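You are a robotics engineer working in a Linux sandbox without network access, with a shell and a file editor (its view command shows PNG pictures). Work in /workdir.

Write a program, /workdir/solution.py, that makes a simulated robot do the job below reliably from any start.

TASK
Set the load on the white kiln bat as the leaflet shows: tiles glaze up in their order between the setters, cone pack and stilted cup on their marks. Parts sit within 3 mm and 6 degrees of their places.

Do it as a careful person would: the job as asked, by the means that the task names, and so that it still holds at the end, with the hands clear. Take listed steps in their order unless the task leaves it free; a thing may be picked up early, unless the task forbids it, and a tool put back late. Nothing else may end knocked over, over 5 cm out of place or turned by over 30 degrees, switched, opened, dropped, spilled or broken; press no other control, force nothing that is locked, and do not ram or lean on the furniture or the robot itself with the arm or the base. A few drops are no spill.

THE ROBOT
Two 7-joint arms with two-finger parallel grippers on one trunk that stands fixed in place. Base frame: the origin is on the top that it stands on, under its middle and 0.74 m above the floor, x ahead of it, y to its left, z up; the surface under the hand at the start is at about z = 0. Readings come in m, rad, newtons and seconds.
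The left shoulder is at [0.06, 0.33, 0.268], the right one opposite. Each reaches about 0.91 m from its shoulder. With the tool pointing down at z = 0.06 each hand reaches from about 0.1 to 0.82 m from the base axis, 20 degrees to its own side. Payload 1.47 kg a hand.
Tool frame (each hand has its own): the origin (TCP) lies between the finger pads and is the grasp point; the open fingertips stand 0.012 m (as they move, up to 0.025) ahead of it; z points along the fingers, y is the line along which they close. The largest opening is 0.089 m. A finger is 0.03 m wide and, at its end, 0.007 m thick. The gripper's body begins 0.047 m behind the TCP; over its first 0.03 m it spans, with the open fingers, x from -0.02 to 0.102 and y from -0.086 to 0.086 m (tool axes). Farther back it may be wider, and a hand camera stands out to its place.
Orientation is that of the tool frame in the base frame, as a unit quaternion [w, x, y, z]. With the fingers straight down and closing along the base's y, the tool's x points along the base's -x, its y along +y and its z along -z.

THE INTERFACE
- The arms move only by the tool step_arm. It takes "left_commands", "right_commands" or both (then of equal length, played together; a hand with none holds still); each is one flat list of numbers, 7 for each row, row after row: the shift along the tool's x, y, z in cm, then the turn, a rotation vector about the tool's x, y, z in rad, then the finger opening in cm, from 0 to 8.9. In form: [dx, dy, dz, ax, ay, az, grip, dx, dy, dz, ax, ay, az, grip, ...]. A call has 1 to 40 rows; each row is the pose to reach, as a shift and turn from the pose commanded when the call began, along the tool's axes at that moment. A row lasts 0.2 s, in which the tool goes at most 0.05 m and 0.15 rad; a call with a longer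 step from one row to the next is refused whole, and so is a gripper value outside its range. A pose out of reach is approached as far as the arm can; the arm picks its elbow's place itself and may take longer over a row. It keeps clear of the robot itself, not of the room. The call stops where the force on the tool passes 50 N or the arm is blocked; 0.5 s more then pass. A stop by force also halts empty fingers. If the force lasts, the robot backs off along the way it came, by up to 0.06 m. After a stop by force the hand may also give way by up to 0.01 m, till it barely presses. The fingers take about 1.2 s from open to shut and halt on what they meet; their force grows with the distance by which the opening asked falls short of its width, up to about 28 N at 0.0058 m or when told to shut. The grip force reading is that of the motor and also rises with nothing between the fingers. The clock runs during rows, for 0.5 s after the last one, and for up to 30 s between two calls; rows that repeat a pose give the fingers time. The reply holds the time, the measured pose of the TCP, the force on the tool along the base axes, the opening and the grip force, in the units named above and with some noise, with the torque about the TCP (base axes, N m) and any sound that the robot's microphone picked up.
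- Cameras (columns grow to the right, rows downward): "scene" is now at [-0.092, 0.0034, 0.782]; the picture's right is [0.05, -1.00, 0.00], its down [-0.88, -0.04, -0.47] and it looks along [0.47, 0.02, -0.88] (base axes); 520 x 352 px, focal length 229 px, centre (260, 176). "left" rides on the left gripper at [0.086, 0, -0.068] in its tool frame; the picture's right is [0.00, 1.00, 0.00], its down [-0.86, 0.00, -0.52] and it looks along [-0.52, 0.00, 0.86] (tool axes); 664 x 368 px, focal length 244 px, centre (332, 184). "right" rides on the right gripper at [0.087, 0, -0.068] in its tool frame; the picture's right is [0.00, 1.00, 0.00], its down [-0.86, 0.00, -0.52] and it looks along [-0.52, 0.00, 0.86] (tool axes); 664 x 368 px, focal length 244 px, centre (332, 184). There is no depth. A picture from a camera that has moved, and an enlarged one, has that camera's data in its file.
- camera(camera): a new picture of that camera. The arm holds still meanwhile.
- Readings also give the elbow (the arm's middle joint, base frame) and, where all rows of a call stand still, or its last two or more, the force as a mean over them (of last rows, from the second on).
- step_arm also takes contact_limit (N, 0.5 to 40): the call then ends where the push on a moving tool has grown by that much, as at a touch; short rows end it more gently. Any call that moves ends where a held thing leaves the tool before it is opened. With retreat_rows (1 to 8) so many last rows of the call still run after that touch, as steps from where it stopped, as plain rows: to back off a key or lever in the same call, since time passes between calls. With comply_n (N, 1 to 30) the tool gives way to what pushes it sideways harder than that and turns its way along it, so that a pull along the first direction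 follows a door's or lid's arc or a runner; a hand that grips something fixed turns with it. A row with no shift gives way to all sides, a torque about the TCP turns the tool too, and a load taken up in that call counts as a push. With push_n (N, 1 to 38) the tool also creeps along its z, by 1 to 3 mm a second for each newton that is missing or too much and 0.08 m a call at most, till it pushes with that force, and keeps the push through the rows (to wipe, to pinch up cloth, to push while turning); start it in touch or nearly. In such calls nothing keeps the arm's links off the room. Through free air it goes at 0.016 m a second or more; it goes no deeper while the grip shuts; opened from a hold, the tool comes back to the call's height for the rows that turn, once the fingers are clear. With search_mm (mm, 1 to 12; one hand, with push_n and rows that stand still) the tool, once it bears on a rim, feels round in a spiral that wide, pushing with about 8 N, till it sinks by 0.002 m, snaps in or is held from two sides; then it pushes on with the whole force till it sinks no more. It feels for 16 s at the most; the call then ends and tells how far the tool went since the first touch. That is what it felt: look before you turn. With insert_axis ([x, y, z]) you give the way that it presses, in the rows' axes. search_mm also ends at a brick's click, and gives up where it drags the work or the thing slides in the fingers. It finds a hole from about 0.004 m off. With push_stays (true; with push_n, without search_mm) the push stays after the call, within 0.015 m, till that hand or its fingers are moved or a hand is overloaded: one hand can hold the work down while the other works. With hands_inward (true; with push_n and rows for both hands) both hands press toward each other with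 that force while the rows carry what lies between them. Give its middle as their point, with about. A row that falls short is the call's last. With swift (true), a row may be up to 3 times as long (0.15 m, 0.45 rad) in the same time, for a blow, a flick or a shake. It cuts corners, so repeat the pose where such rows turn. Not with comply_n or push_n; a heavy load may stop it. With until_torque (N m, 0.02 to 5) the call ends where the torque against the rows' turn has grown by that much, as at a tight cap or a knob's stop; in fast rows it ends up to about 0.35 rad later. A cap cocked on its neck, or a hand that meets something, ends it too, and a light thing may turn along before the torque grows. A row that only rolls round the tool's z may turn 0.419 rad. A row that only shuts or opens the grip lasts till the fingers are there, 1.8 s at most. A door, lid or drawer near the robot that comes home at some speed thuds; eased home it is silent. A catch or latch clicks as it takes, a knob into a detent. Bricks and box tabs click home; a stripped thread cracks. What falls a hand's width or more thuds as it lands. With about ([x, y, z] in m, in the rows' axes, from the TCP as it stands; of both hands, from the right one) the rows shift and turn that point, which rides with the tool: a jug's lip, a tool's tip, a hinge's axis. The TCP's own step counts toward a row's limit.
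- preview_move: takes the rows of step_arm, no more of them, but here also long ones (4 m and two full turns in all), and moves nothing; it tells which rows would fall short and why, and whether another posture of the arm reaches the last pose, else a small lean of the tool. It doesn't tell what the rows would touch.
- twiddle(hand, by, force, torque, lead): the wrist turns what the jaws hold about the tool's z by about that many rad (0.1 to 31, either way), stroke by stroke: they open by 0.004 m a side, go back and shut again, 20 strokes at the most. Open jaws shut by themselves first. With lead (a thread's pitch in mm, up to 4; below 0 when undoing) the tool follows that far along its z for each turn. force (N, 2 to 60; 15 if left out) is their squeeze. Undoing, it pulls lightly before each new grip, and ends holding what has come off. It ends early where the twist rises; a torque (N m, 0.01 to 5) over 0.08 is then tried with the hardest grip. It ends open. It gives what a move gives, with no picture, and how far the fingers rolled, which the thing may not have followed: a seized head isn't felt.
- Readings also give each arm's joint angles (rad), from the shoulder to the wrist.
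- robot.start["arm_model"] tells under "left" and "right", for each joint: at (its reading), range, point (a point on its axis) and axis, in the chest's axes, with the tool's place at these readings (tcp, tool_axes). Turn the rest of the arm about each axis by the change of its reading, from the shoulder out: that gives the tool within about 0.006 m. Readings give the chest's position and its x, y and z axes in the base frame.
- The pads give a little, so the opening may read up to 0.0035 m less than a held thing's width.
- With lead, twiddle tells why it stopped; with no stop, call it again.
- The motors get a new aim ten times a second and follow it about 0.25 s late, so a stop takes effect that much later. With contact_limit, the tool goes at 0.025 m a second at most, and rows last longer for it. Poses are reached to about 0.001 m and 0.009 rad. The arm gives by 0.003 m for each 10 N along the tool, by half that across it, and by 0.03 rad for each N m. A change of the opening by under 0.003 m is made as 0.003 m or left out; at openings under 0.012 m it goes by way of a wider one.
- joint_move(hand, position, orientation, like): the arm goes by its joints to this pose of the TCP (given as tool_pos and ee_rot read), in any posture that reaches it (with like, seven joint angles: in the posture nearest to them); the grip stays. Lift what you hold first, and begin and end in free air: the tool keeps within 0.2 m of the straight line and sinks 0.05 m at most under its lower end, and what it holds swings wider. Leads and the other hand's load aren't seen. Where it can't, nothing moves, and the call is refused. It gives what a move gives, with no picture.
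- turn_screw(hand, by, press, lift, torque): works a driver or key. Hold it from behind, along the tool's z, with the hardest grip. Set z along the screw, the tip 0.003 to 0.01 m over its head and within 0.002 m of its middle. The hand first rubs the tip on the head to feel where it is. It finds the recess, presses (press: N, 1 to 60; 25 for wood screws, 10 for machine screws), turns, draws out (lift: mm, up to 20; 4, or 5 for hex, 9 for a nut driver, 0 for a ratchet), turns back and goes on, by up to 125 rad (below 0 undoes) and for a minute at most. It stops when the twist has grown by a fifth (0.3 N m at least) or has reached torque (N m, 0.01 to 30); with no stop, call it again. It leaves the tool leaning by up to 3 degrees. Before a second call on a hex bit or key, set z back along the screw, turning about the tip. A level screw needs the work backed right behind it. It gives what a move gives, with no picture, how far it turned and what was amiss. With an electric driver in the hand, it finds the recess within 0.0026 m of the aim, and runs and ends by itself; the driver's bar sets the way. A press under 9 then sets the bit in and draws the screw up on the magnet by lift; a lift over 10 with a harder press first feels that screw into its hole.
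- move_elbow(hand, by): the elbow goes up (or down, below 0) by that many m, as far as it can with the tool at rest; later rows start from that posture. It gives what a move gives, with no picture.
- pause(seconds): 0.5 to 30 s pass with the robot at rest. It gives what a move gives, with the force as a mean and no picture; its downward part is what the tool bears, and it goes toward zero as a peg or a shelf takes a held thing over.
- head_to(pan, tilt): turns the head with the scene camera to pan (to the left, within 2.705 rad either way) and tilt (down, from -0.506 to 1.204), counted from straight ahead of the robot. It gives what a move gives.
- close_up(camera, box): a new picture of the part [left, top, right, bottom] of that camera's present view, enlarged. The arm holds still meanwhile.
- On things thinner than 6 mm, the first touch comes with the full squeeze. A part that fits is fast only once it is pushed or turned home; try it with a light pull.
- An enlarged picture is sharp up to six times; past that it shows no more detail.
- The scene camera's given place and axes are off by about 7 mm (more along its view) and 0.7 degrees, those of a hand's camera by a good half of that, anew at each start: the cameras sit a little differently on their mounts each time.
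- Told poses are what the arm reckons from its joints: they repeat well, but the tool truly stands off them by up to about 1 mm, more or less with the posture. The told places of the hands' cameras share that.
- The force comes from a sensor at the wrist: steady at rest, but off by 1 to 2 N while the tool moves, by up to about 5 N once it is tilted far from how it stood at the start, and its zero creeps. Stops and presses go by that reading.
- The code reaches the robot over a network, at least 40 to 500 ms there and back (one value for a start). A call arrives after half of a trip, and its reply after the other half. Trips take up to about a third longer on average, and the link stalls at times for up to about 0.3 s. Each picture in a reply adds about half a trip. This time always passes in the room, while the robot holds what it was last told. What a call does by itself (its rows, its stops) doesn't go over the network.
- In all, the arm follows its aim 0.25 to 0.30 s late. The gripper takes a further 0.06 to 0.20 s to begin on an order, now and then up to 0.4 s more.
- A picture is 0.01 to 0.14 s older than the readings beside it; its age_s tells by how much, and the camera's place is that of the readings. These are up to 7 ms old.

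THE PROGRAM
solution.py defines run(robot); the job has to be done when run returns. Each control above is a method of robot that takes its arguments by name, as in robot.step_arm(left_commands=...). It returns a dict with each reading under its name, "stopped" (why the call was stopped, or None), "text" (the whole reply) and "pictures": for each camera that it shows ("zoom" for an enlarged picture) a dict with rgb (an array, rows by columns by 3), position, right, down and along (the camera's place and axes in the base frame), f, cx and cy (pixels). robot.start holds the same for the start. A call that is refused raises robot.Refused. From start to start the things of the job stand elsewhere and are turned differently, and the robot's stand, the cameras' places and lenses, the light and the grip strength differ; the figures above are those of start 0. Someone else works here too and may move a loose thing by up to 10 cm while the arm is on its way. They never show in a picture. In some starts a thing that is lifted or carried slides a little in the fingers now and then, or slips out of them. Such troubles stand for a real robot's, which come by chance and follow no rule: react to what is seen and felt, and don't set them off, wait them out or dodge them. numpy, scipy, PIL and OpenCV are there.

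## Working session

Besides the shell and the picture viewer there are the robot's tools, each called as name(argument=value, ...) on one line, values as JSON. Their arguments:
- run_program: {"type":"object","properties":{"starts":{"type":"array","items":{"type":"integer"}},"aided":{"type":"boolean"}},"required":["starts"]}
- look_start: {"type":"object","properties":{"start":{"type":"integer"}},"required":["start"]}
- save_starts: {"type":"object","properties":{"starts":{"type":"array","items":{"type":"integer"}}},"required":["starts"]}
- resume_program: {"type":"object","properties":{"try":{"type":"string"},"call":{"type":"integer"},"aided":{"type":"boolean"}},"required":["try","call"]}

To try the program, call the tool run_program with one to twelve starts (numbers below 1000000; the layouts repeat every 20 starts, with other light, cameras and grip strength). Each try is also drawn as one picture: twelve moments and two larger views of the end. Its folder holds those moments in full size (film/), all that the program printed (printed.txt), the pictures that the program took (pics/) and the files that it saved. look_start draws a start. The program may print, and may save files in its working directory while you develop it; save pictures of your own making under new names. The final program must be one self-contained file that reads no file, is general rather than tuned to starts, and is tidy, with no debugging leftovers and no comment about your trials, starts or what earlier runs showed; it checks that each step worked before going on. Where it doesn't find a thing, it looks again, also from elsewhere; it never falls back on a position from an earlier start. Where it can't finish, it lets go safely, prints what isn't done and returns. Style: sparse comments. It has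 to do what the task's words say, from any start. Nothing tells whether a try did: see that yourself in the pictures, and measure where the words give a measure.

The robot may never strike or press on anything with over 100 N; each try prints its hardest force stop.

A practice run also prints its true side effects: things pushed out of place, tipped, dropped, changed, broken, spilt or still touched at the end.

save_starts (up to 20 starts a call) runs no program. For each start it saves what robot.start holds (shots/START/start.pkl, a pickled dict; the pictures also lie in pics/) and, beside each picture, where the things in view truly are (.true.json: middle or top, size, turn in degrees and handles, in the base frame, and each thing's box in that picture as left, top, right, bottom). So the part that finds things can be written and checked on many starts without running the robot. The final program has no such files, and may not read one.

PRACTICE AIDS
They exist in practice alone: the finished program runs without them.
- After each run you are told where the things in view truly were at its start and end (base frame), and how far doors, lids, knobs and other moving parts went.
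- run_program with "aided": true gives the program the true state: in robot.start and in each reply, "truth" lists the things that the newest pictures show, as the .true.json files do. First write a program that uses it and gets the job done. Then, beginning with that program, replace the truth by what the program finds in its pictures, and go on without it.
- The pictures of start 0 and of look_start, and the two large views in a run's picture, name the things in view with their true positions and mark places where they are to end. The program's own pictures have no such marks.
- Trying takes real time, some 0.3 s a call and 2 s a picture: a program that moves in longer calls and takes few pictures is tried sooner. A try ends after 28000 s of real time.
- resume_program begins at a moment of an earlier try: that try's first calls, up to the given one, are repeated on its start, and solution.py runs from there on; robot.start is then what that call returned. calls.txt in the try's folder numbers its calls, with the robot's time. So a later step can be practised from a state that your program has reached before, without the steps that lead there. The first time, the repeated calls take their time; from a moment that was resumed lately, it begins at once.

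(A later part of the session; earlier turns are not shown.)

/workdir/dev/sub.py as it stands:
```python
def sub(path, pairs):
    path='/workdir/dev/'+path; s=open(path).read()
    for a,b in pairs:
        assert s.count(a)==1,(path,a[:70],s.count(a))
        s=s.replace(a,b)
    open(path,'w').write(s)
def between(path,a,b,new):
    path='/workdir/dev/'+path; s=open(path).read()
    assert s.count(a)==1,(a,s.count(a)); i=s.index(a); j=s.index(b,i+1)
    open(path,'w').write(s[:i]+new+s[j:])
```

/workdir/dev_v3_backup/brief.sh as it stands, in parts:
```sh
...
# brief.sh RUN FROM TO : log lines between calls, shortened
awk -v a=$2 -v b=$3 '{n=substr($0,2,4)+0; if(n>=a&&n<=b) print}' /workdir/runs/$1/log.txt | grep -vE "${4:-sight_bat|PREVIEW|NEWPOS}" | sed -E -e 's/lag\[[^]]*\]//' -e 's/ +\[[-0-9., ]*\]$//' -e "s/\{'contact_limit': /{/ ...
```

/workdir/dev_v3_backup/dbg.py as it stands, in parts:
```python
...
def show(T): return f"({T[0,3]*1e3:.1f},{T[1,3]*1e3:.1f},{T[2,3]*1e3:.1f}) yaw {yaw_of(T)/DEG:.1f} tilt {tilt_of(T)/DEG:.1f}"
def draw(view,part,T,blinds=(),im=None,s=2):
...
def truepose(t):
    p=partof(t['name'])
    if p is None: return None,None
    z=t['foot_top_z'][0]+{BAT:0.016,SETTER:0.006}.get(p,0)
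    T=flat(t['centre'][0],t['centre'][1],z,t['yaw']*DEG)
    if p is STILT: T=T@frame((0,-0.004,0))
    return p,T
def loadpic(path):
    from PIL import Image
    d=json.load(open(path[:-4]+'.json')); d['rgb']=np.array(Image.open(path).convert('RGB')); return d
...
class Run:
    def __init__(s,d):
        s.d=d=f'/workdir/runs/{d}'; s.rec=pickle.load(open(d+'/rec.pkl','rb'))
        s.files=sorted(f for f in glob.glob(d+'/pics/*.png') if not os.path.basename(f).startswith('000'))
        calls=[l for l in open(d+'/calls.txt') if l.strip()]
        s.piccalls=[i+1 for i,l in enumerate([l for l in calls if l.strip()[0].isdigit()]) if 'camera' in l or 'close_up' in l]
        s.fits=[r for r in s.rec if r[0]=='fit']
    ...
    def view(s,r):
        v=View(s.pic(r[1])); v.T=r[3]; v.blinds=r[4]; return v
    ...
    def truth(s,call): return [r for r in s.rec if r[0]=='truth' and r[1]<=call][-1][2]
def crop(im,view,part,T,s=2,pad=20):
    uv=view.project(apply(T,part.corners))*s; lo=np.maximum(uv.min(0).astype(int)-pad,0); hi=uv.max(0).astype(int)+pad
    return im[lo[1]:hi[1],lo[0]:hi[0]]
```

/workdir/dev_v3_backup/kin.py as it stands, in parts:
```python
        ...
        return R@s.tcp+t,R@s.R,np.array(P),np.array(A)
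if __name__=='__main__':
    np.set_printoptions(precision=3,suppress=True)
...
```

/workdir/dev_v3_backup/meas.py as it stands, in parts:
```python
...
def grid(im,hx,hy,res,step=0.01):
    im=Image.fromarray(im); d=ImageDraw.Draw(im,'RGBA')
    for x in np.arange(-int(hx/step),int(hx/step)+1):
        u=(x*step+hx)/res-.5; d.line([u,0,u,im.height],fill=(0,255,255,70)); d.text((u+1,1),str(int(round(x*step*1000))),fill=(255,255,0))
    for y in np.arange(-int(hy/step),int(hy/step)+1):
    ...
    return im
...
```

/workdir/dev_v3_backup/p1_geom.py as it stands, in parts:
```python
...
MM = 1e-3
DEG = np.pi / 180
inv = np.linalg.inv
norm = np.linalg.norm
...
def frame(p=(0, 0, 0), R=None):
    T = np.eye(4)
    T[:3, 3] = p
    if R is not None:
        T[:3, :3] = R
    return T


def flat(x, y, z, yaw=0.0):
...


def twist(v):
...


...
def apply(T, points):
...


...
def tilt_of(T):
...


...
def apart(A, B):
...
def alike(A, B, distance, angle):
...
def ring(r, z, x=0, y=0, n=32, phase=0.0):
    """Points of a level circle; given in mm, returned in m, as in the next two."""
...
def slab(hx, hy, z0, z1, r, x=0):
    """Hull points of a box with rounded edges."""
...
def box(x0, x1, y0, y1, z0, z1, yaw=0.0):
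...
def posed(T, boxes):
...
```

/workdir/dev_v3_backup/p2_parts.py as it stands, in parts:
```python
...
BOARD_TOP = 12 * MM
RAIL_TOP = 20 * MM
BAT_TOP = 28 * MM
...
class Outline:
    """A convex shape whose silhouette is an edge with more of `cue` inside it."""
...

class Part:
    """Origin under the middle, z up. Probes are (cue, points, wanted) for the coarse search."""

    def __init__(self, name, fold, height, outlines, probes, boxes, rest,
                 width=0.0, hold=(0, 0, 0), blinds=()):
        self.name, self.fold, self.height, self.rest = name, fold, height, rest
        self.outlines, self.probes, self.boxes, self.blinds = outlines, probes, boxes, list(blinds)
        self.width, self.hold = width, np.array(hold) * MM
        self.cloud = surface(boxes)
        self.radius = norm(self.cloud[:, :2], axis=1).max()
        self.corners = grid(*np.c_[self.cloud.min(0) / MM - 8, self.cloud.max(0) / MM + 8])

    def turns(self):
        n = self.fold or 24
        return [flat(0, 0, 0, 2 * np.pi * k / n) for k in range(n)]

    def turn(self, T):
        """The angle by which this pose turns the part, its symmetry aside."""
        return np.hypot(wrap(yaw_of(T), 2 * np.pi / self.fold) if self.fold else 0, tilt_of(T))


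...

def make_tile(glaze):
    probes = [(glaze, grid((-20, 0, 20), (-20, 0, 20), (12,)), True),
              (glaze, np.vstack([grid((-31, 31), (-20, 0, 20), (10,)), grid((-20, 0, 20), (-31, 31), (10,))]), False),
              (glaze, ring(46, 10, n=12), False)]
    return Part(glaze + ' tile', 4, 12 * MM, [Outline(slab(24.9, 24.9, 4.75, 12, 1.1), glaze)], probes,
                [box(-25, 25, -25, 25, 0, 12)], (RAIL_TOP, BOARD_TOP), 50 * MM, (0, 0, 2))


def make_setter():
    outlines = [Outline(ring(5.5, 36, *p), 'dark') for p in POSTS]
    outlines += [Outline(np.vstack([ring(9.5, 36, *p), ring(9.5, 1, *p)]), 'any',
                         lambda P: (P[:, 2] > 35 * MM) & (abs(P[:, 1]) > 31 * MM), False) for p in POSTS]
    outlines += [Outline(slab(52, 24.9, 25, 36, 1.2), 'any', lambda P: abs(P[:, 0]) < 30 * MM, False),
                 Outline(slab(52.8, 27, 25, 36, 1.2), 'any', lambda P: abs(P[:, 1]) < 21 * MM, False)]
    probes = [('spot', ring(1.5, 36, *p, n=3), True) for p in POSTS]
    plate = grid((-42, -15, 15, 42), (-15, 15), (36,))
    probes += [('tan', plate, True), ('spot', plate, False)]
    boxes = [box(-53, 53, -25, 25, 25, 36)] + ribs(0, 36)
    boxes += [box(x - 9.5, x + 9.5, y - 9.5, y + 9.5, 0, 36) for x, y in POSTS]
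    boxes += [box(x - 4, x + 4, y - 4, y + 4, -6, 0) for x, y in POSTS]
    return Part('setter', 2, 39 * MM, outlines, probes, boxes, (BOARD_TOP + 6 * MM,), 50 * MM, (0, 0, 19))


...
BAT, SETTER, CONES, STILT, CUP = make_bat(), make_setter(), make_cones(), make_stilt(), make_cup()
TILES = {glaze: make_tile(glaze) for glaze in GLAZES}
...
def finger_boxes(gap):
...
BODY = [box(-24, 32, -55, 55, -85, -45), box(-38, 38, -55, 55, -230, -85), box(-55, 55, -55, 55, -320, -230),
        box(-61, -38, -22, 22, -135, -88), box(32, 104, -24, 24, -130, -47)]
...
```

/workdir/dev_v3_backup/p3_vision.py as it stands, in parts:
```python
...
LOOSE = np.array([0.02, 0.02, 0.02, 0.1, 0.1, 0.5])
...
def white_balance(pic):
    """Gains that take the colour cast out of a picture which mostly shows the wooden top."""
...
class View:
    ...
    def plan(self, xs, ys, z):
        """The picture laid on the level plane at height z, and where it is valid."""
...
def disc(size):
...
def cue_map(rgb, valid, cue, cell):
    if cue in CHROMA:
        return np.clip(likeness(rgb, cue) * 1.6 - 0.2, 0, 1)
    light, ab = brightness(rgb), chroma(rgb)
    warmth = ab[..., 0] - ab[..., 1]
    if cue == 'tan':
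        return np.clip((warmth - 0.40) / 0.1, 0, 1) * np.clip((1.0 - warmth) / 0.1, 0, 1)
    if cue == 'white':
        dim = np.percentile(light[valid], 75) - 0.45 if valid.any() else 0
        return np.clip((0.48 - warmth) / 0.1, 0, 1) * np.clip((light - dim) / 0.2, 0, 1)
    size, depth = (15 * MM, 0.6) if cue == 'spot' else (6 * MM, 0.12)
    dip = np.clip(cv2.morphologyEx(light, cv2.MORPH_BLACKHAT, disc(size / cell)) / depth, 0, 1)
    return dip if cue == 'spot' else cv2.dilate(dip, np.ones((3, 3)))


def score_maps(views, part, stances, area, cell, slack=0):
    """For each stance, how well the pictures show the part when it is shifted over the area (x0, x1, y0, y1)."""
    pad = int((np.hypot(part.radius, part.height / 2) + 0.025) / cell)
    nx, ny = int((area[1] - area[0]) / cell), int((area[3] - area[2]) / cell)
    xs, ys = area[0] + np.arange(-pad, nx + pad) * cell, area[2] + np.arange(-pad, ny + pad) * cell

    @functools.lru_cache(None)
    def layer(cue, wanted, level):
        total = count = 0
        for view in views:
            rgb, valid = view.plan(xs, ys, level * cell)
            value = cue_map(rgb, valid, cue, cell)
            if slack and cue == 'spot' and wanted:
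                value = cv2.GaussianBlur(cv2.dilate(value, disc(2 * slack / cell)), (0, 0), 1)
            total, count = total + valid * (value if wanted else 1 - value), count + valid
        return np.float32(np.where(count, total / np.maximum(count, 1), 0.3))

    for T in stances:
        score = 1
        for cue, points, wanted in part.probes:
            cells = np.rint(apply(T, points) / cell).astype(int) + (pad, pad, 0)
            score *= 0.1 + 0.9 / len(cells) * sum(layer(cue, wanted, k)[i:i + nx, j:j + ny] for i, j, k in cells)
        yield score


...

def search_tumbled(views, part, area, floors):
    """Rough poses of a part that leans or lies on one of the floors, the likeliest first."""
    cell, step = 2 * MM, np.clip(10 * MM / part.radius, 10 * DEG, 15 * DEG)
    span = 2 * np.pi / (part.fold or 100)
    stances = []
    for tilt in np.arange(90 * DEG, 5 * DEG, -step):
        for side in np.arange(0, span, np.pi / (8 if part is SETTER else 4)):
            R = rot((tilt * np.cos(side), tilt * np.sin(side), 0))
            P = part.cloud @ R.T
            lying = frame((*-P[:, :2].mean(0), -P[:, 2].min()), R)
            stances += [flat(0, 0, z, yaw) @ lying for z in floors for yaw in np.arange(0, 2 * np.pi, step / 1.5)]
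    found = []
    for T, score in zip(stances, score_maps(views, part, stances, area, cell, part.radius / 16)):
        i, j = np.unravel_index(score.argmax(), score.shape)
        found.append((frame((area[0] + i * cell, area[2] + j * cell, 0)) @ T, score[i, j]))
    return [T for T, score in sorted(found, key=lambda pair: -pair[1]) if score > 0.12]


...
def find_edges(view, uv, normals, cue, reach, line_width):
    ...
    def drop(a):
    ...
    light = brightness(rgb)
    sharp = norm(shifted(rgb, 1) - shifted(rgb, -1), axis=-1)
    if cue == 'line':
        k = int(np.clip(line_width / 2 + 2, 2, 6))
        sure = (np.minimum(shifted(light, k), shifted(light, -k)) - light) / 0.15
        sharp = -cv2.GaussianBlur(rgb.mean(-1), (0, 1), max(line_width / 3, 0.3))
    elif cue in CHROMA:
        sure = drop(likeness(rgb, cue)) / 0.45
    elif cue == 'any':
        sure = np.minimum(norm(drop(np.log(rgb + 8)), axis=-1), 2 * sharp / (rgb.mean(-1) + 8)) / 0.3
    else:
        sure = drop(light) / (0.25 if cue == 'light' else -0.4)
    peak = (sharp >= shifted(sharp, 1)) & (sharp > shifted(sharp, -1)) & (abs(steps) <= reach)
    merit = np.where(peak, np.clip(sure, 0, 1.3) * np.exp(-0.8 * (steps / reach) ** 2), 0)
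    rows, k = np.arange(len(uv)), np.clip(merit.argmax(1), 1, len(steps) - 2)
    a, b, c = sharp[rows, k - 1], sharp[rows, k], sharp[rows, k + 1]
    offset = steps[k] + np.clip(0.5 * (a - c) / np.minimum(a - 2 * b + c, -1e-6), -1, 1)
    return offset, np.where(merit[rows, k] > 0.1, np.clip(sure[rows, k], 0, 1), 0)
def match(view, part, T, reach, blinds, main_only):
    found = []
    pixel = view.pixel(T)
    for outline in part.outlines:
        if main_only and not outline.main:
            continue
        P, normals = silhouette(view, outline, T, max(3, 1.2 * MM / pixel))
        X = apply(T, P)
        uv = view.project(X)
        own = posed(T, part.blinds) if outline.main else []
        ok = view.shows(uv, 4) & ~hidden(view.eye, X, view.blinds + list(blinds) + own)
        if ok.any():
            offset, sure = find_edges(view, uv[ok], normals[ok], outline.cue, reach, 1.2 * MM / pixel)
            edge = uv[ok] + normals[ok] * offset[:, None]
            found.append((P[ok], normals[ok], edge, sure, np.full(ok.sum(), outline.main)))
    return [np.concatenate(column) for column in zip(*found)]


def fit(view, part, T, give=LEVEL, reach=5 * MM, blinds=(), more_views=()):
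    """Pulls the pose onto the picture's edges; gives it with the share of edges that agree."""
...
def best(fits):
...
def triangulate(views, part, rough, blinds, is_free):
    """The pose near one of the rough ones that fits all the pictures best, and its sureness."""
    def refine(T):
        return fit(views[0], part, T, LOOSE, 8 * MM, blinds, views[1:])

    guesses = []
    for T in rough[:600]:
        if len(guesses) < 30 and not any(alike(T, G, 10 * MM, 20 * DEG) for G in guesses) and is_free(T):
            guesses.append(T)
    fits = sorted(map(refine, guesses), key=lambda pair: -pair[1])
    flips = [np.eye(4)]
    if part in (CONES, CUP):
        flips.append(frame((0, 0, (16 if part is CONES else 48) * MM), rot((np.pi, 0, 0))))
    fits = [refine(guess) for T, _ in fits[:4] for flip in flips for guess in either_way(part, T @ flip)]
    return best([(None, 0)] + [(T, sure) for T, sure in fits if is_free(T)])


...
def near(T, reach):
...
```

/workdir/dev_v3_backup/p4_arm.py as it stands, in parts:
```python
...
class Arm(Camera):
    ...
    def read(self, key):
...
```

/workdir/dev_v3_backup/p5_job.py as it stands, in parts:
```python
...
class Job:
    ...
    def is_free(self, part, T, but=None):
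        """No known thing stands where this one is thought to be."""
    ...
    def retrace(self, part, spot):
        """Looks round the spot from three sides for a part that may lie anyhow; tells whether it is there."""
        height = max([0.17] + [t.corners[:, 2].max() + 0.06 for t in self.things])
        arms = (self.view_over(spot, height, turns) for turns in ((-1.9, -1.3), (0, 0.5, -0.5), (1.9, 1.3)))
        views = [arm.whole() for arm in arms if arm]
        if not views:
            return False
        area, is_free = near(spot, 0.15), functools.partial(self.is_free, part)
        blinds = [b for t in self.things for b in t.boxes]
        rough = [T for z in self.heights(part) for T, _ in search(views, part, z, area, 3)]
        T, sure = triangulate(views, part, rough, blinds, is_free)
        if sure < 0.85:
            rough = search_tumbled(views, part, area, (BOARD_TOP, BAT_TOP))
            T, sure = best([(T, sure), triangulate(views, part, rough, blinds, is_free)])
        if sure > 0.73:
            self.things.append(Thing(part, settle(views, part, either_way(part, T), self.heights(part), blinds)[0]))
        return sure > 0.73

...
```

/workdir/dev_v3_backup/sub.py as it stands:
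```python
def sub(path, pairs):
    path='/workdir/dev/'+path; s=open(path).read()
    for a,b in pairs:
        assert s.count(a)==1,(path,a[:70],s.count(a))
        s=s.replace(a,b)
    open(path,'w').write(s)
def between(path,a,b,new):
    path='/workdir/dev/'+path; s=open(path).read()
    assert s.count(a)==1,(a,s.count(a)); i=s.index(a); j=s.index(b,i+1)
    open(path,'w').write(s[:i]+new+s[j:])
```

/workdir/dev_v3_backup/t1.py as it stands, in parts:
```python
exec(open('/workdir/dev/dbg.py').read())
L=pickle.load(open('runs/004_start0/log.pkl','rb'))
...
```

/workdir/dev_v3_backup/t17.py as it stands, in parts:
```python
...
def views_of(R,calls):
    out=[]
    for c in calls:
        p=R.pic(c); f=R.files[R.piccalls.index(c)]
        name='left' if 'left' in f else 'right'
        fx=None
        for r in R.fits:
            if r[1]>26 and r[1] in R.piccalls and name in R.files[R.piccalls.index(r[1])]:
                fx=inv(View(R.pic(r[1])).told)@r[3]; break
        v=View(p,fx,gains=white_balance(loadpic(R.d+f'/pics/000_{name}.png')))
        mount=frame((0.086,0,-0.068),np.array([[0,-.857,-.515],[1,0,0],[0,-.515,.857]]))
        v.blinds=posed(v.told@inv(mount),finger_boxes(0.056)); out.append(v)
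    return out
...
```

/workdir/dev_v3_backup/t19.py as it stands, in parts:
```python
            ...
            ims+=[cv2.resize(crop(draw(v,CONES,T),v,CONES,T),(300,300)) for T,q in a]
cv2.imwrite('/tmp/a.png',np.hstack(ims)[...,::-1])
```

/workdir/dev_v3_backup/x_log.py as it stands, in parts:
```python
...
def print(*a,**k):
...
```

```bash
cd /workdir/dev; python3 - <<'E'
from sub import *
sub('dbg.py',[("s.files=sorted(f for f in glob.glob(d+'/pics/*.png') if not os.path.basename(f).startswith('000'))",
"s.files=sorted((f for f in glob.glob(d+'/pics/*.png') if not os.path.basename(f).startswith('000')),key=lambda f:int(os.path.basename(f).split('_')[0]))")])
sub('p2_parts.py',[
("""        self.corners = grid(*np.c_[self.cloud.min(0) / MM - 8, self.cloud.max(0) / MM + 8])
""","""        self.corners = grid(*np.c_[self.cloud.min(0) / MM - 8, self.cloud.max(0) / MM + 8])
        self.underside = None

    def seen_from(self, direction):
        \"\"\"The outlines and probes that show from this direction in the part's frame.\"\"\"
        return self.underside if self.underside and direction[2] < -0.1 * norm(direction) else self
"""),
("""class Part:
""","""Look = namedtuple('Look', 'outlines probes')


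class Part:
""")])
between('p2_parts.py',"def make_tile(glaze):","def make_setter",'''def make_tile(glaze):
    def probes(cue, z):
        beside = np.vstack([grid((-31, 31), (-20, 0, 20), (z,)), grid((-20, 0, 20), (-31, 31), (z,))])
        return [(cue, grid((-20, 0, 20), (-20, 0, 20), (z,)), True), (cue, beside, False),
                (cue, ring(46, z, n=12), False)]

    tile = Part(glaze + ' tile', 4, 12 * MM, [Outline(slab(24.9, 24.9, 4.75, 12, 1.1), glaze)], probes(glaze, 12),
                [box(-25, 25, -25, 25, 0, 12)], (RAIL_TOP, BOARD_TOP), 50 * MM, (0, 0, 2))
    tile.underside = Look([Outline(grid((-24.6, 24.6), (-24.6, 24.6), (0.2,)), 'any'),
                           Outline(slab(24.9, 24.9, 0, 12, 1.1), glaze, lambda P: P[:, 2] > 10 * MM)],
                          probes('bisque', 0))
    return tile


''')
sub('p3_vision.py',[
("""    if cue == 'white':
""","""    if cue == 'bisque':
        glow = cv2.morphologyEx(light + 2 * ab[..., 0], cv2.MORPH_TOPHAT, disc(75 * MM / cell))
        return np.clip(glow / 0.25, 0, 1) * np.clip((0.15 - abs(ab[..., 0] - 0.26)) / 0.05, 0, 1)
    if cue == 'white':
"""),
("for cue, points, wanted in part.probes:","for cue, points, wanted in part.seen_from(T[2, :3]).probes:"),
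("    for outline in part.outlines:\n","    for outline in part.seen_from(apply(inv(T), view.eye)).outlines:\n"),
("""    for tilt in np.arange(90 * DEG, 5 * DEG, -step):
""","""    for tilt in np.arange(np.pi if part.underside else np.pi / 2, 5 * DEG, -step):
"""),
])
E
cat > t21.py <<'E'
exec(open('/workdir/dev/dbg.py').read())
import re
def views_at(R,call,n=3):
    log=open(R.d+'/log.txt').read()
    fx=[twist(np.array(json.loads(m))*[1e-3,1e-3,1e-3,DEG,DEG,DEG]) for m in re.findall(r'< calibrate True (\[[^]]*\])',log)]
    out=[]
    for k in [k for k in R.piccalls if k<=call][-n:]:
        f=R.files[R.piccalls.index(k)]; name='right' if 'right' in f else 'left'
        pic=R.pic(k); g=white_balance(loadpic(R.d+f'/pics/000_{name}.png'))
        v=View(pic,fx[name=='right'],gains=g)
        tool=v.told@inv(inv(frame((0,0,0)))@frame((0.086,0,-0.068),np.column_stack([[0,1,0],[-0.856,0,-0.517],[-0.517,0,0.856]])))
        v.blinds=posed(tool,finger_boxes(0.0889)+BODY[:1]); out.append(v)
    return out
def known(R,call,skip):
    b=[]
    for t in R.truth(call):
        if 'centre' not in t or 'foot_top_z' not in t or skip in t['name']: continue
        p,T=truepose(t)
        if p and p is not BAT: b+=posed(T,p.boxes)
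    return b
if __name__=='__main__':
    ims=[]
    for run,c,g,spot in (('021_start1',252,'green',(.267,.085)),('021_start17',238,'green',(.298,.081)),('021_start18',392,'pink',(.305,.175))):
        R=Run(run); V=views_at(R,c); part=TILES[g]; bl=known(R,c,g)
        t0=time.time(); rough=search_tumbled(V,part,near(flat(*spot,0),.15),(BOARD_TOP,BAT_TOP)); t1=time.time()
        print(run,len(rough),[show(T) for T in rough[:3]])
        T,s=triangulate(V,part,rough,bl,lambda T:True)
        print('  ',show(T),round(s,2),apply(T,[0,0,.006])*1e3,[t['centre'] for t in R.truth(c) if g in t['name'] and 'unfired' in t['name']],round(t1-t0,1),round(time.time()-t1,1))
        ims.append(np.hstack([cv2.resize(crop(draw(v,part,T,bl),v,part,T),(330,330)) for v in V]))
    cv2.imwrite('/tmp/a.png',np.vstack(ims)[...,::-1])
E
python3 t21.py
```

```text
021_start1 1728 ['(284.7,20.0,55.3) yaw -100.0 tilt 105.0', '(287.4,28.5,65.3) yaw 100.9 tilt 105.0', '(284.8,21.0,55.3) yaw -90.0 tilt 105.0']
   (324.6,131.3,20.9) yaw 179.9 tilt 173.7 0.66 [325.24 131.07  14.98] [[0.324, 0.13, 0.028]] 3.5 2.8
021_start17 1276 ['(355.9,103.5,32.7) yaw -140.0 tilt 165.0', '(356.8,102.0,30.1) yaw 130.0 tilt 165.0', '(358.5,103.1,32.7) yaw 130.0 tilt 165.0']
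   (355.9,103.1,28.8) yaw -143.1 tilt 167.7 0.64 [356.93 103.89  22.96] [[0.357, 0.104, 0.023]] 3.3 2.9
021_start18 1728 ['(362.5,197.3,30.1) yaw -80.0 tilt 165.0', '(182.0,321.3,64.6) yaw 73.7 tilt 120.0', '(360.3,198.1,32.7) yaw -80.0 tilt 165.0']
   (361.6,198.5,29.2) yaw -76.0 tilt 171.6 0.85 [361.52 197.62  23.28] [[0.362, 0.197, 0.023]] 3.3 2.5
```

View /tmp/a.png

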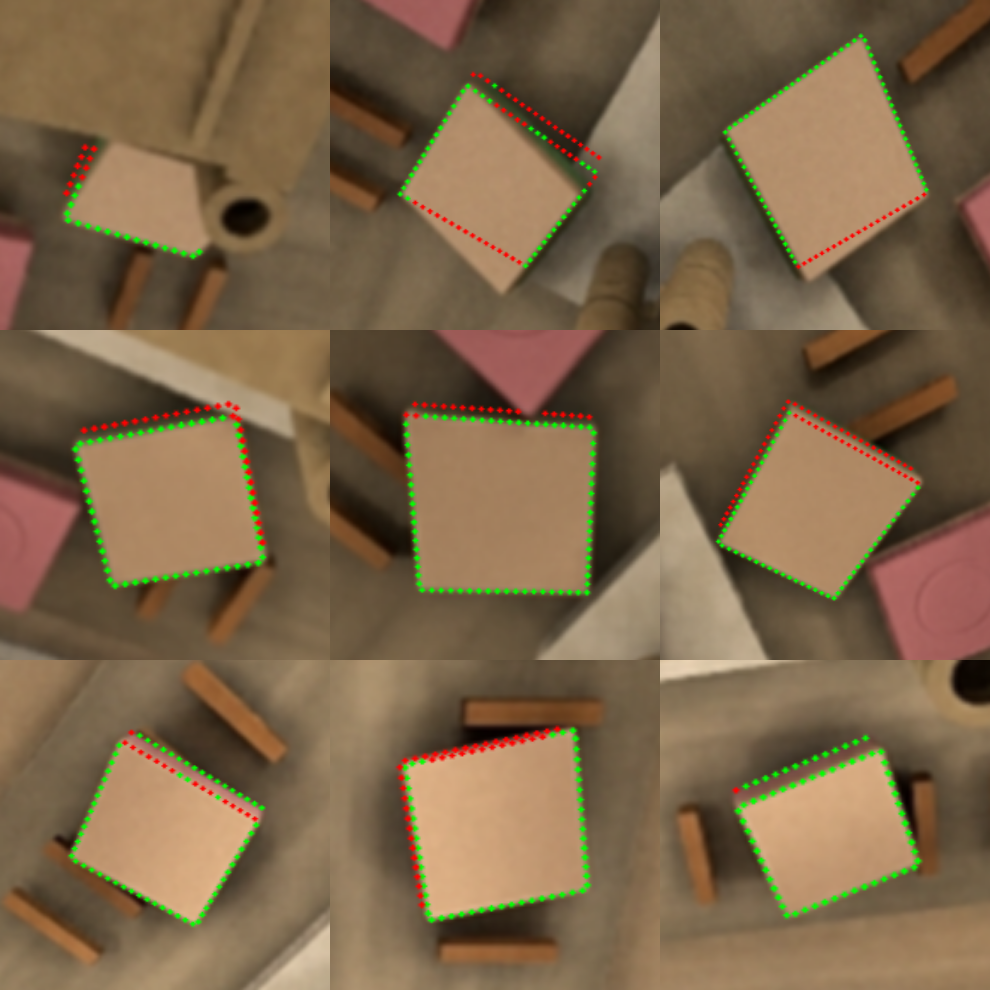

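```bash
cd /workdir/dev; python3 - <<'E'
from sub import *
sub('p2_parts.py',[
("""    tile.underside = Look([Outline(grid((-24.6, 24.6), (-24.6, 24.6), (0.2,)), 'any'),
                           Outline(slab(24.9, 24.9, 0, 12, 1.1), glaze, lambda P: P[:, 2] > 10 * MM)],
                          probes('bisque', 0))
""","""    tile.underside = Look([Outline(slab(24.9, 24.9, 0, 4.75, 0.8), 'any'),
                           Outline(slab(24.9, 24.9, 0, 12, 1.1), 'any', lambda P: P[:, 2] > 10 * MM, False)],
                          probes('bisque', 0))
""")])
E
cat >> t21.py <<'E'
    R=Run('021_start1'); V=views_at(R,252); part=TILES['green']
    rough=search_tumbled(V,part,near(flat(.267,.085,0),.15),(BOARD_TOP,BAT_TOP))
    for i,T in enumerate(rough):
        if apart(T,flat(.324,.13,0))<.01: print(i,show(T)); 
        if i>200: break
E
python3 t21.py | head -24
```

```text
021_start1 1728 ['(284.7,20.0,55.3) yaw -100.0 tilt 105.0', '(287.4,28.5,65.3) yaw 100.9 tilt 105.0', '(284.8,21.0,55.3) yaw -90.0 tilt 105.0']
   (324.4,131.0,21.4) yaw 179.7 tilt 174.1 0.69 [324.95 130.78  15.4 ] [[0.324, 0.13, 0.028]] 3.6 2.4
021_start17 1276 ['(355.9,103.5,32.7) yaw -140.0 tilt 165.0', '(356.8,102.0,30.1) yaw 130.0 tilt 165.0', '(358.5,103.1,32.7) yaw 130.0 tilt 165.0']
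   (356.1,103.7,29.3) yaw 126.6 tilt 171.2 0.9 [356.94 104.12  23.36] [[0.357, 0.104, 0.023]] 3.4 2.5
021_start18 1728 ['(362.5,197.3,30.1) yaw -80.0 tilt 165.0', '(182.0,321.3,64.6) yaw 73.7 tilt 120.0', '(360.3,198.1,32.7) yaw -80.0 tilt 165.0']
   (361.9,198.9,29.7) yaw -76.2 tilt 169.0 0.98 [361.57 197.81  23.83] [[0.362, 0.197, 0.023]] 3.3 2.1
42 (329.0,133.0,24.0) yaw 10.0 tilt 180.0
43 (329.0,133.0,24.0) yaw 100.0 tilt 180.0
44 (329.0,133.0,24.0) yaw -170.0 tilt 180.0
45 (329.0,133.0,24.0) yaw -80.0 tilt 180.0
46 (329.0,133.0,24.0) yaw 100.0 tilt 180.0
47 (329.0,133.0,24.0) yaw -170.0 tilt 180.0
48 (329.0,133.0,24.0) yaw -80.0 tilt 180.0
49 (329.0,133.0,24.0) yaw 10.0 tilt 180.0
58 (328.1,122.3,48.7) yaw 80.0 tilt 165.0
85 (331.0,127.0,40.0) yaw -0.0 tilt 180.0
95 (328.4,121.7,48.7) yaw -20.0 tilt 165.0
108 (331.0,127.0,40.0) yaw 0.0 tilt 180.0
122 (331.0,127.0,40.0) yaw -90.0 tilt 180.0
126 (323.5,125.3,46.1) yaw 80.0 tilt 165.0
127 (333.0,127.0,40.0) yaw 180.0 tilt 180.0
136 (331.0,127.0,40.0) yaw -90.0 tilt 180.0
141 (331.0,127.0,40.0) yaw 180.0 tilt 180.0
155 (329.7,132.1,32.7) yaw 170.0 tilt 165.0
```

View /tmp/a.png

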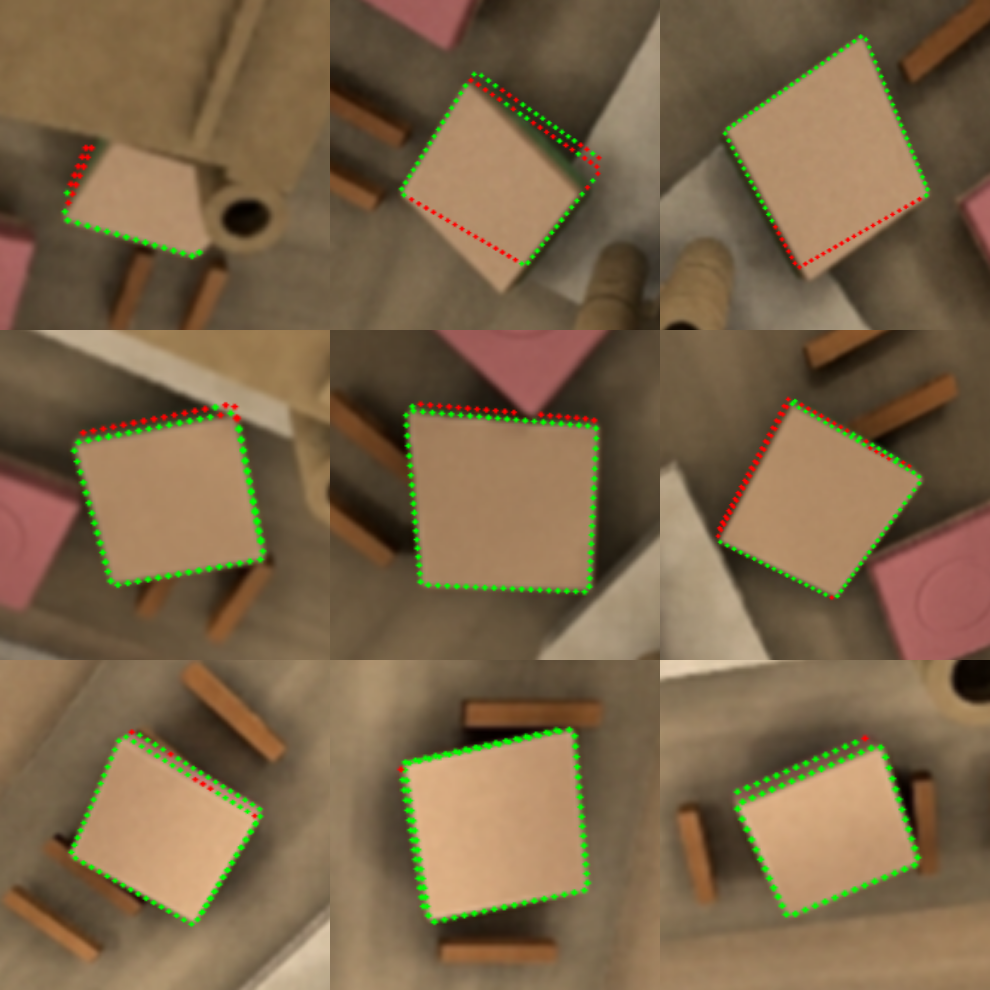

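```bash
cd /workdir/dev; python3 - <<'E'
from sub import *
sub('p3_vision.py',[
('''def search_tumbled(views, part, area, floors):
    """Rough poses of a part that leans or lies on one of the floors, the likeliest first."""
''','''def search_tumbled(views, part, area, steepest, flattest):
    """Rough poses of a part that lies tilted between these angles, the likeliest first."""
'''),
("np.arange(np.pi if part.underside else np.pi / 2, 5 * DEG, -step)","np.arange(steepest, flattest, -step)"),
("""            stances += [flat(0, 0, z, yaw) @ lying for z in floors for yaw in np.arange(0, 2 * np.pi, step / 1.5)]
""","""            stances += [flat(0, 0, z, yaw) @ lying
                        for z in (BOARD_TOP, BAT_TOP) for yaw in np.arange(0, 2 * np.pi, step / 1.5)]
"""),
("""    guesses = []
    for T in rough[:600]:
        if len(guesses) < 30 and not any(alike(T, G, 10 * MM, 20 * DEG) for G in guesses) and is_free(T):
            guesses.append(T)
""","""    def is_new(T):
        return all(norm(T[:3, 3] - G[:3, 3]) > 10 * MM or part.turn(inv(G) @ T) > 20 * DEG for G in guesses)

    guesses = []
    for T in rough[:600]:
        if len(guesses) < 30 and is_new(T) and is_free(T):
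            guesses.append(T)
""")])
sub('p5_job.py',[
("""        if sure < 0.85:
            rough = search_tumbled(views, part, area, (BOARD_TOP, BAT_TOP))
            T, sure = best([(T, sure), triangulate(views, part, rough, blinds, is_free)])
""","""        for tilts in [(90 * DEG, 5 * DEG)] + [(180 * DEG, 125 * DEG)] * bool(part.underside):
            if sure < 0.85:
                rough = search_tumbled(views, part, area, *tilts)
                T, sure = best([(T, sure), triangulate(views, part, rough, blinds, is_free)])
""")])
s=open('t21.py').read()
s=s[:s.index("    R=Run('021_start1'); V=views_at")].replace("(BOARD_TOP,BAT_TOP))","np.pi,125*DEG)")
open('t21.py','w').write(s)
E
python3 t21.py | head -24
```

```text
021_start1 576 ['(349.0,21.0,24.0) yaw 90.0 tilt 180.0', '(344.1,28.1,32.7) yaw -0.0 tilt 165.0', '(349.0,21.0,24.0) yaw 90.0 tilt 180.0']
   (324.4,131.0,21.2) yaw -0.3 tilt 173.9 0.69 [325.   130.78  15.28] [[0.324, 0.13, 0.028]] 1.8 2.5
021_start17 576 ['(355.9,103.5,32.7) yaw -140.0 tilt 165.0', '(356.8,102.0,30.1) yaw 130.0 tilt 165.0', '(358.5,103.1,32.7) yaw 130.0 tilt 165.0']
   (356.4,103.4,29.1) yaw -143.1 tilt 170.5 0.94 [357.17 104.02  23.23] [[0.357, 0.104, 0.023]] 1.8 2.5
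021_start18 576 ['(362.5,197.3,30.1) yaw -80.0 tilt 165.0', '(360.3,198.1,32.7) yaw -80.0 tilt 165.0', '(363.0,197.0,24.0) yaw -170.0 tilt 180.0']
   (361.9,198.9,29.7) yaw -76.2 tilt 169.0 0.98 [361.57 197.81  23.83] [[0.362, 0.197, 0.023]] 1.9 2.2
```

```bash
cd /workdir/dev; cat > /tmp/q.py <<'E'
import sys; sys.path.insert(0,'/workdir/dev'); __name__='x'
exec(open('/workdir/dev/t21.py').read())
R=Run('021_start1'); V=views_at(R,252); part=TILES['green']; bl=known(R,252,'green')
rough=search_tumbled(V,part,near(flat(.267,.085,0),.15),np.pi,125*DEG)
n=0
for i,T in enumerate(rough):
    if apart(T,flat(.324,.13,0))<.015 and n<14 and tilt_of(T)<175*DEG:
        F,q=fit(V[0],part,T,LOOSE,8*MM,bl,V[1:]); F2,q2=fit(V[0],part,F,LOOSE,8*MM,bl,V[1:]); print(i,show(T),'->',show(F),round(q,2),show(F2),round(q2,2)); n+=1
a=near(flat(.267,.085,0),.15); xs=np.arange(a[0],a[1],.002); ys=np.arange(a[2],a[3],.002)
ims=[]
for v in V:
    rgb,valid=v.plan(xs,ys,.03); ims.append(np.vstack([rgb,np.dstack([cue_map(rgb,valid,'bisque',.002)*255]*3)]))
cv2.imwrite('/tmp/a.png',cv2.resize(np.hstack(ims),None,fx=2,fy=2)[...,::-1].clip(0,255).astype('uint8'))
E
python3 /tmp/q.py
```

```text
50 (328.1,122.3,48.7) yaw 80.0 tilt 165.0 -> (326.3,123.4,49.6) yaw 77.3 tilt 166.3 0.44 (325.6,123.6,49.2) yaw 77.1 tilt 167.4 0.46
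85 (328.4,121.7,48.7) yaw -20.0 tilt 165.0 -> (326.7,124.3,45.8) yaw -8.3 tilt 164.6 0.49 (326.7,126.4,42.7) yaw -5.5 tilt 164.5 0.6
112 (333.8,122.0,46.1) yaw 50.0 tilt 165.0 -> (334.7,122.7,42.3) yaw 51.0 tilt 164.6 0.31 (335.2,122.9,39.7) yaw 53.5 tilt 163.9 0.34
114 (323.5,125.3,46.1) yaw 80.0 tilt 165.0 -> (324.4,128.9,41.9) yaw 81.4 tilt 165.0 0.49 (323.7,129.6,40.3) yaw 83.5 tilt 165.0 0.47
138 (329.7,132.1,32.7) yaw 170.0 tilt 165.0 -> (326.6,132.6,32.3) yaw 169.3 tilt 164.1 0.45 (324.3,132.6,28.9) yaw 175.9 tilt 161.1 0.54
145 (322.0,134.5,34.9) yaw 100.0 tilt 150.0 -> (321.9,131.1,37.4) yaw 90.3 tilt 149.2 0.68 (321.8,131.3,38.3) yaw 90.3 tilt 148.5 0.67
164 (328.0,122.7,40.1) yaw 139.7 tilt 150.0 -> (327.9,123.5,36.9) yaw 141.0 tilt 151.3 0.28 (327.2,124.5,34.4) yaw 145.0 tilt 152.9 0.33
165 (324.2,132.0,34.9) yaw 70.0 tilt 150.0 -> (324.6,131.6,34.3) yaw 68.4 tilt 151.3 0.44 (324.5,131.5,34.2) yaw 69.7 tilt 152.4 0.4
166 (327.9,120.3,48.7) yaw 10.0 tilt 165.0 -> (327.3,120.1,49.8) yaw 5.4 tilt 164.6 0.44 (328.2,121.2,49.2) yaw 0.5 tilt 167.3 0.5
183 (329.3,117.5,46.1) yaw -170.0 tilt 165.0 -> (328.2,117.8,42.1) yaw -170.7 tilt 164.0 0.4 (327.1,119.1,42.6) yaw -175.5 tilt 163.7 0.45
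194 (333.5,122.9,32.7) yaw 140.0 tilt 165.0 -> (331.8,124.3,33.5) yaw 142.8 tilt 164.7 0.31 (331.3,125.0,31.3) yaw 143.0 tilt 164.6 0.32
219 (323.1,123.3,50.9) yaw 40.0 tilt 150.0 -> (321.5,123.6,48.0) yaw 49.0 tilt 150.7 0.36 (321.5,124.5,46.5) yaw 51.9 tilt 152.6 0.37
241 (325.7,119.7,56.1) yaw 69.7 tilt 150.0 -> (325.2,119.3,56.0) yaw 65.6 tilt 154.5 0.42 (325.2,119.4,56.3) yaw 65.7 tilt 155.7 0.42
243 (332.1,120.1,48.7) yaw -0.0 tilt 165.0 -> (328.5,121.6,50.4) yaw 0.1 tilt 167.0 0.51 (328.3,122.2,50.3) yaw -2.4 tilt 164.0 0.55
```

View /tmp/a.png

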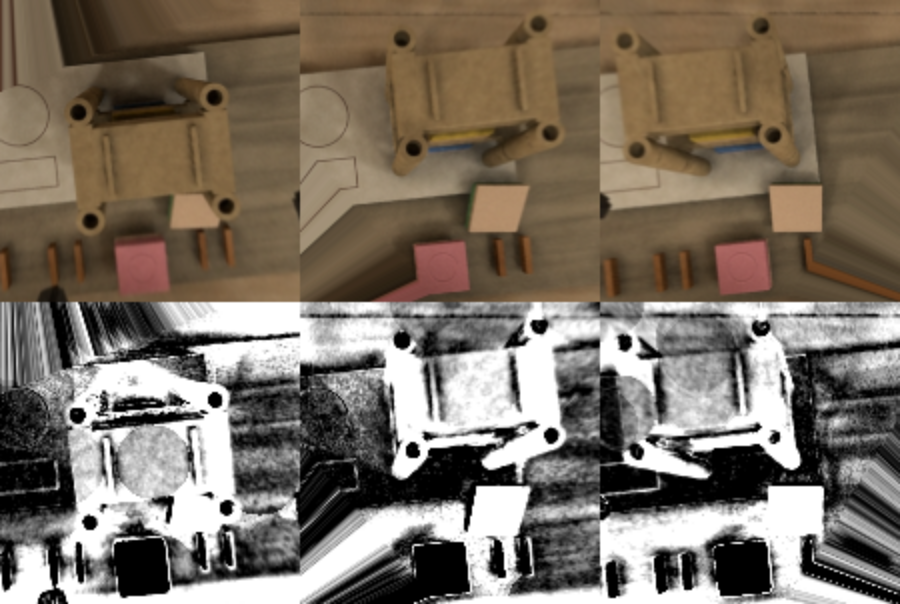

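```bash
cd /workdir/dev; python3 - <<'E'
from sub import *
sub('p3_vision.py',[
("""        glow = cv2.morphologyEx(light + 2 * ab[..., 0], cv2.MORPH_TOPHAT, disc(75 * MM / cell))
        return np.clip(glow / 0.25, 0, 1) * np.clip((0.15 - abs(ab[..., 0] - 0.26)) / 0.05, 0, 1)
""","""        glow = light + ab @ (2.5, 0.8)
        glow = cv2.morphologyEx(glow, cv2.MORPH_TOPHAT, disc(75 * MM / cell)).clip(None, glow - np.median(glow))
        return np.clip(glow / 0.2 - 0.5, 0, 1) * np.clip((0.15 - abs(ab[..., 0] - 0.26)) / 0.05, 0, 1)
"""),
("""    elif cue == 'any':
""","""    elif cue == 'bisque':
        sure = drop(np.log(rgb[..., 0] + 8)) / 0.2
    elif cue == 'any':
""")])
sub('p2_parts.py',[("Outline(slab(24.9, 24.9, 0, 4.75, 0.8), 'any')","Outline(slab(24.9, 24.9, 0, 4.75, 0.8), 'bisque')")])
E
python3 t21.py | head -24; python3 /tmp/q.py | head -5
```

```text
021_start1 576 ['(328.6,129.0,30.1) yaw -90.0 tilt 165.0', '(328.0,129.0,34.9) yaw -90.0 tilt 150.0', '(324.5,131.3,30.1) yaw -80.0 tilt 165.0']
   (326.4,131.3,33.4) yaw -90.4 tilt 156.4 0.98 [324.07 130.95  27.92] [[0.324, 0.13, 0.028]] 4.7 2.4
021_start17 576 ['(356.8,102.0,30.1) yaw 130.0 tilt 165.0', '(357.0,103.8,30.1) yaw -140.0 tilt 165.0', '(358.0,105.0,24.0) yaw 40.0 tilt 180.0']
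   (356.5,103.3,29.2) yaw -143.1 tilt 170.5 0.93 [357.2  103.99  23.24] [[0.357, 0.104, 0.023]] 4.6 2.5
021_start18 576 ['(363.0,199.0,24.0) yaw -160.0 tilt 180.0', '(363.0,199.0,24.0) yaw -160.0 tilt 180.0', '(363.0,199.0,24.0) yaw 20.0 tilt 180.0']
   (361.9,198.9,29.8) yaw -76.3 tilt 169.3 0.97 [361.56 197.83  23.88] [[0.362, 0.197, 0.023]] 4.6 2.5
0 (328.6,129.0,30.1) yaw -90.0 tilt 165.0 -> (326.4,131.3,33.2) yaw -90.4 tilt 157.3 0.98 (326.4,131.3,33.5) yaw -90.4 tilt 156.4 0.98
1 (328.0,129.0,34.9) yaw -90.0 tilt 150.0 -> (326.5,131.3,34.0) yaw -90.4 tilt 155.4 0.95 (326.5,131.3,33.6) yaw -90.4 tilt 156.1 0.98
2 (324.5,131.3,30.1) yaw -80.0 tilt 165.0 -> (326.3,131.3,33.2) yaw -90.3 tilt 157.4 0.98 (326.4,131.3,33.4) yaw -90.4 tilt 156.4 0.98
3 (324.5,132.7,30.1) yaw -100.0 tilt 165.0 -> (326.4,131.3,33.2) yaw -90.4 tilt 157.2 0.97 (326.4,131.3,33.5) yaw -90.4 tilt 156.3 0.98
4 (322.1,130.1,32.7) yaw -0.0 tilt 165.0 -> (326.2,131.4,33.3) yaw -0.0 tilt 158.2 0.98 (326.4,131.3,33.4) yaw -0.4 tilt 156.6 0.98
```

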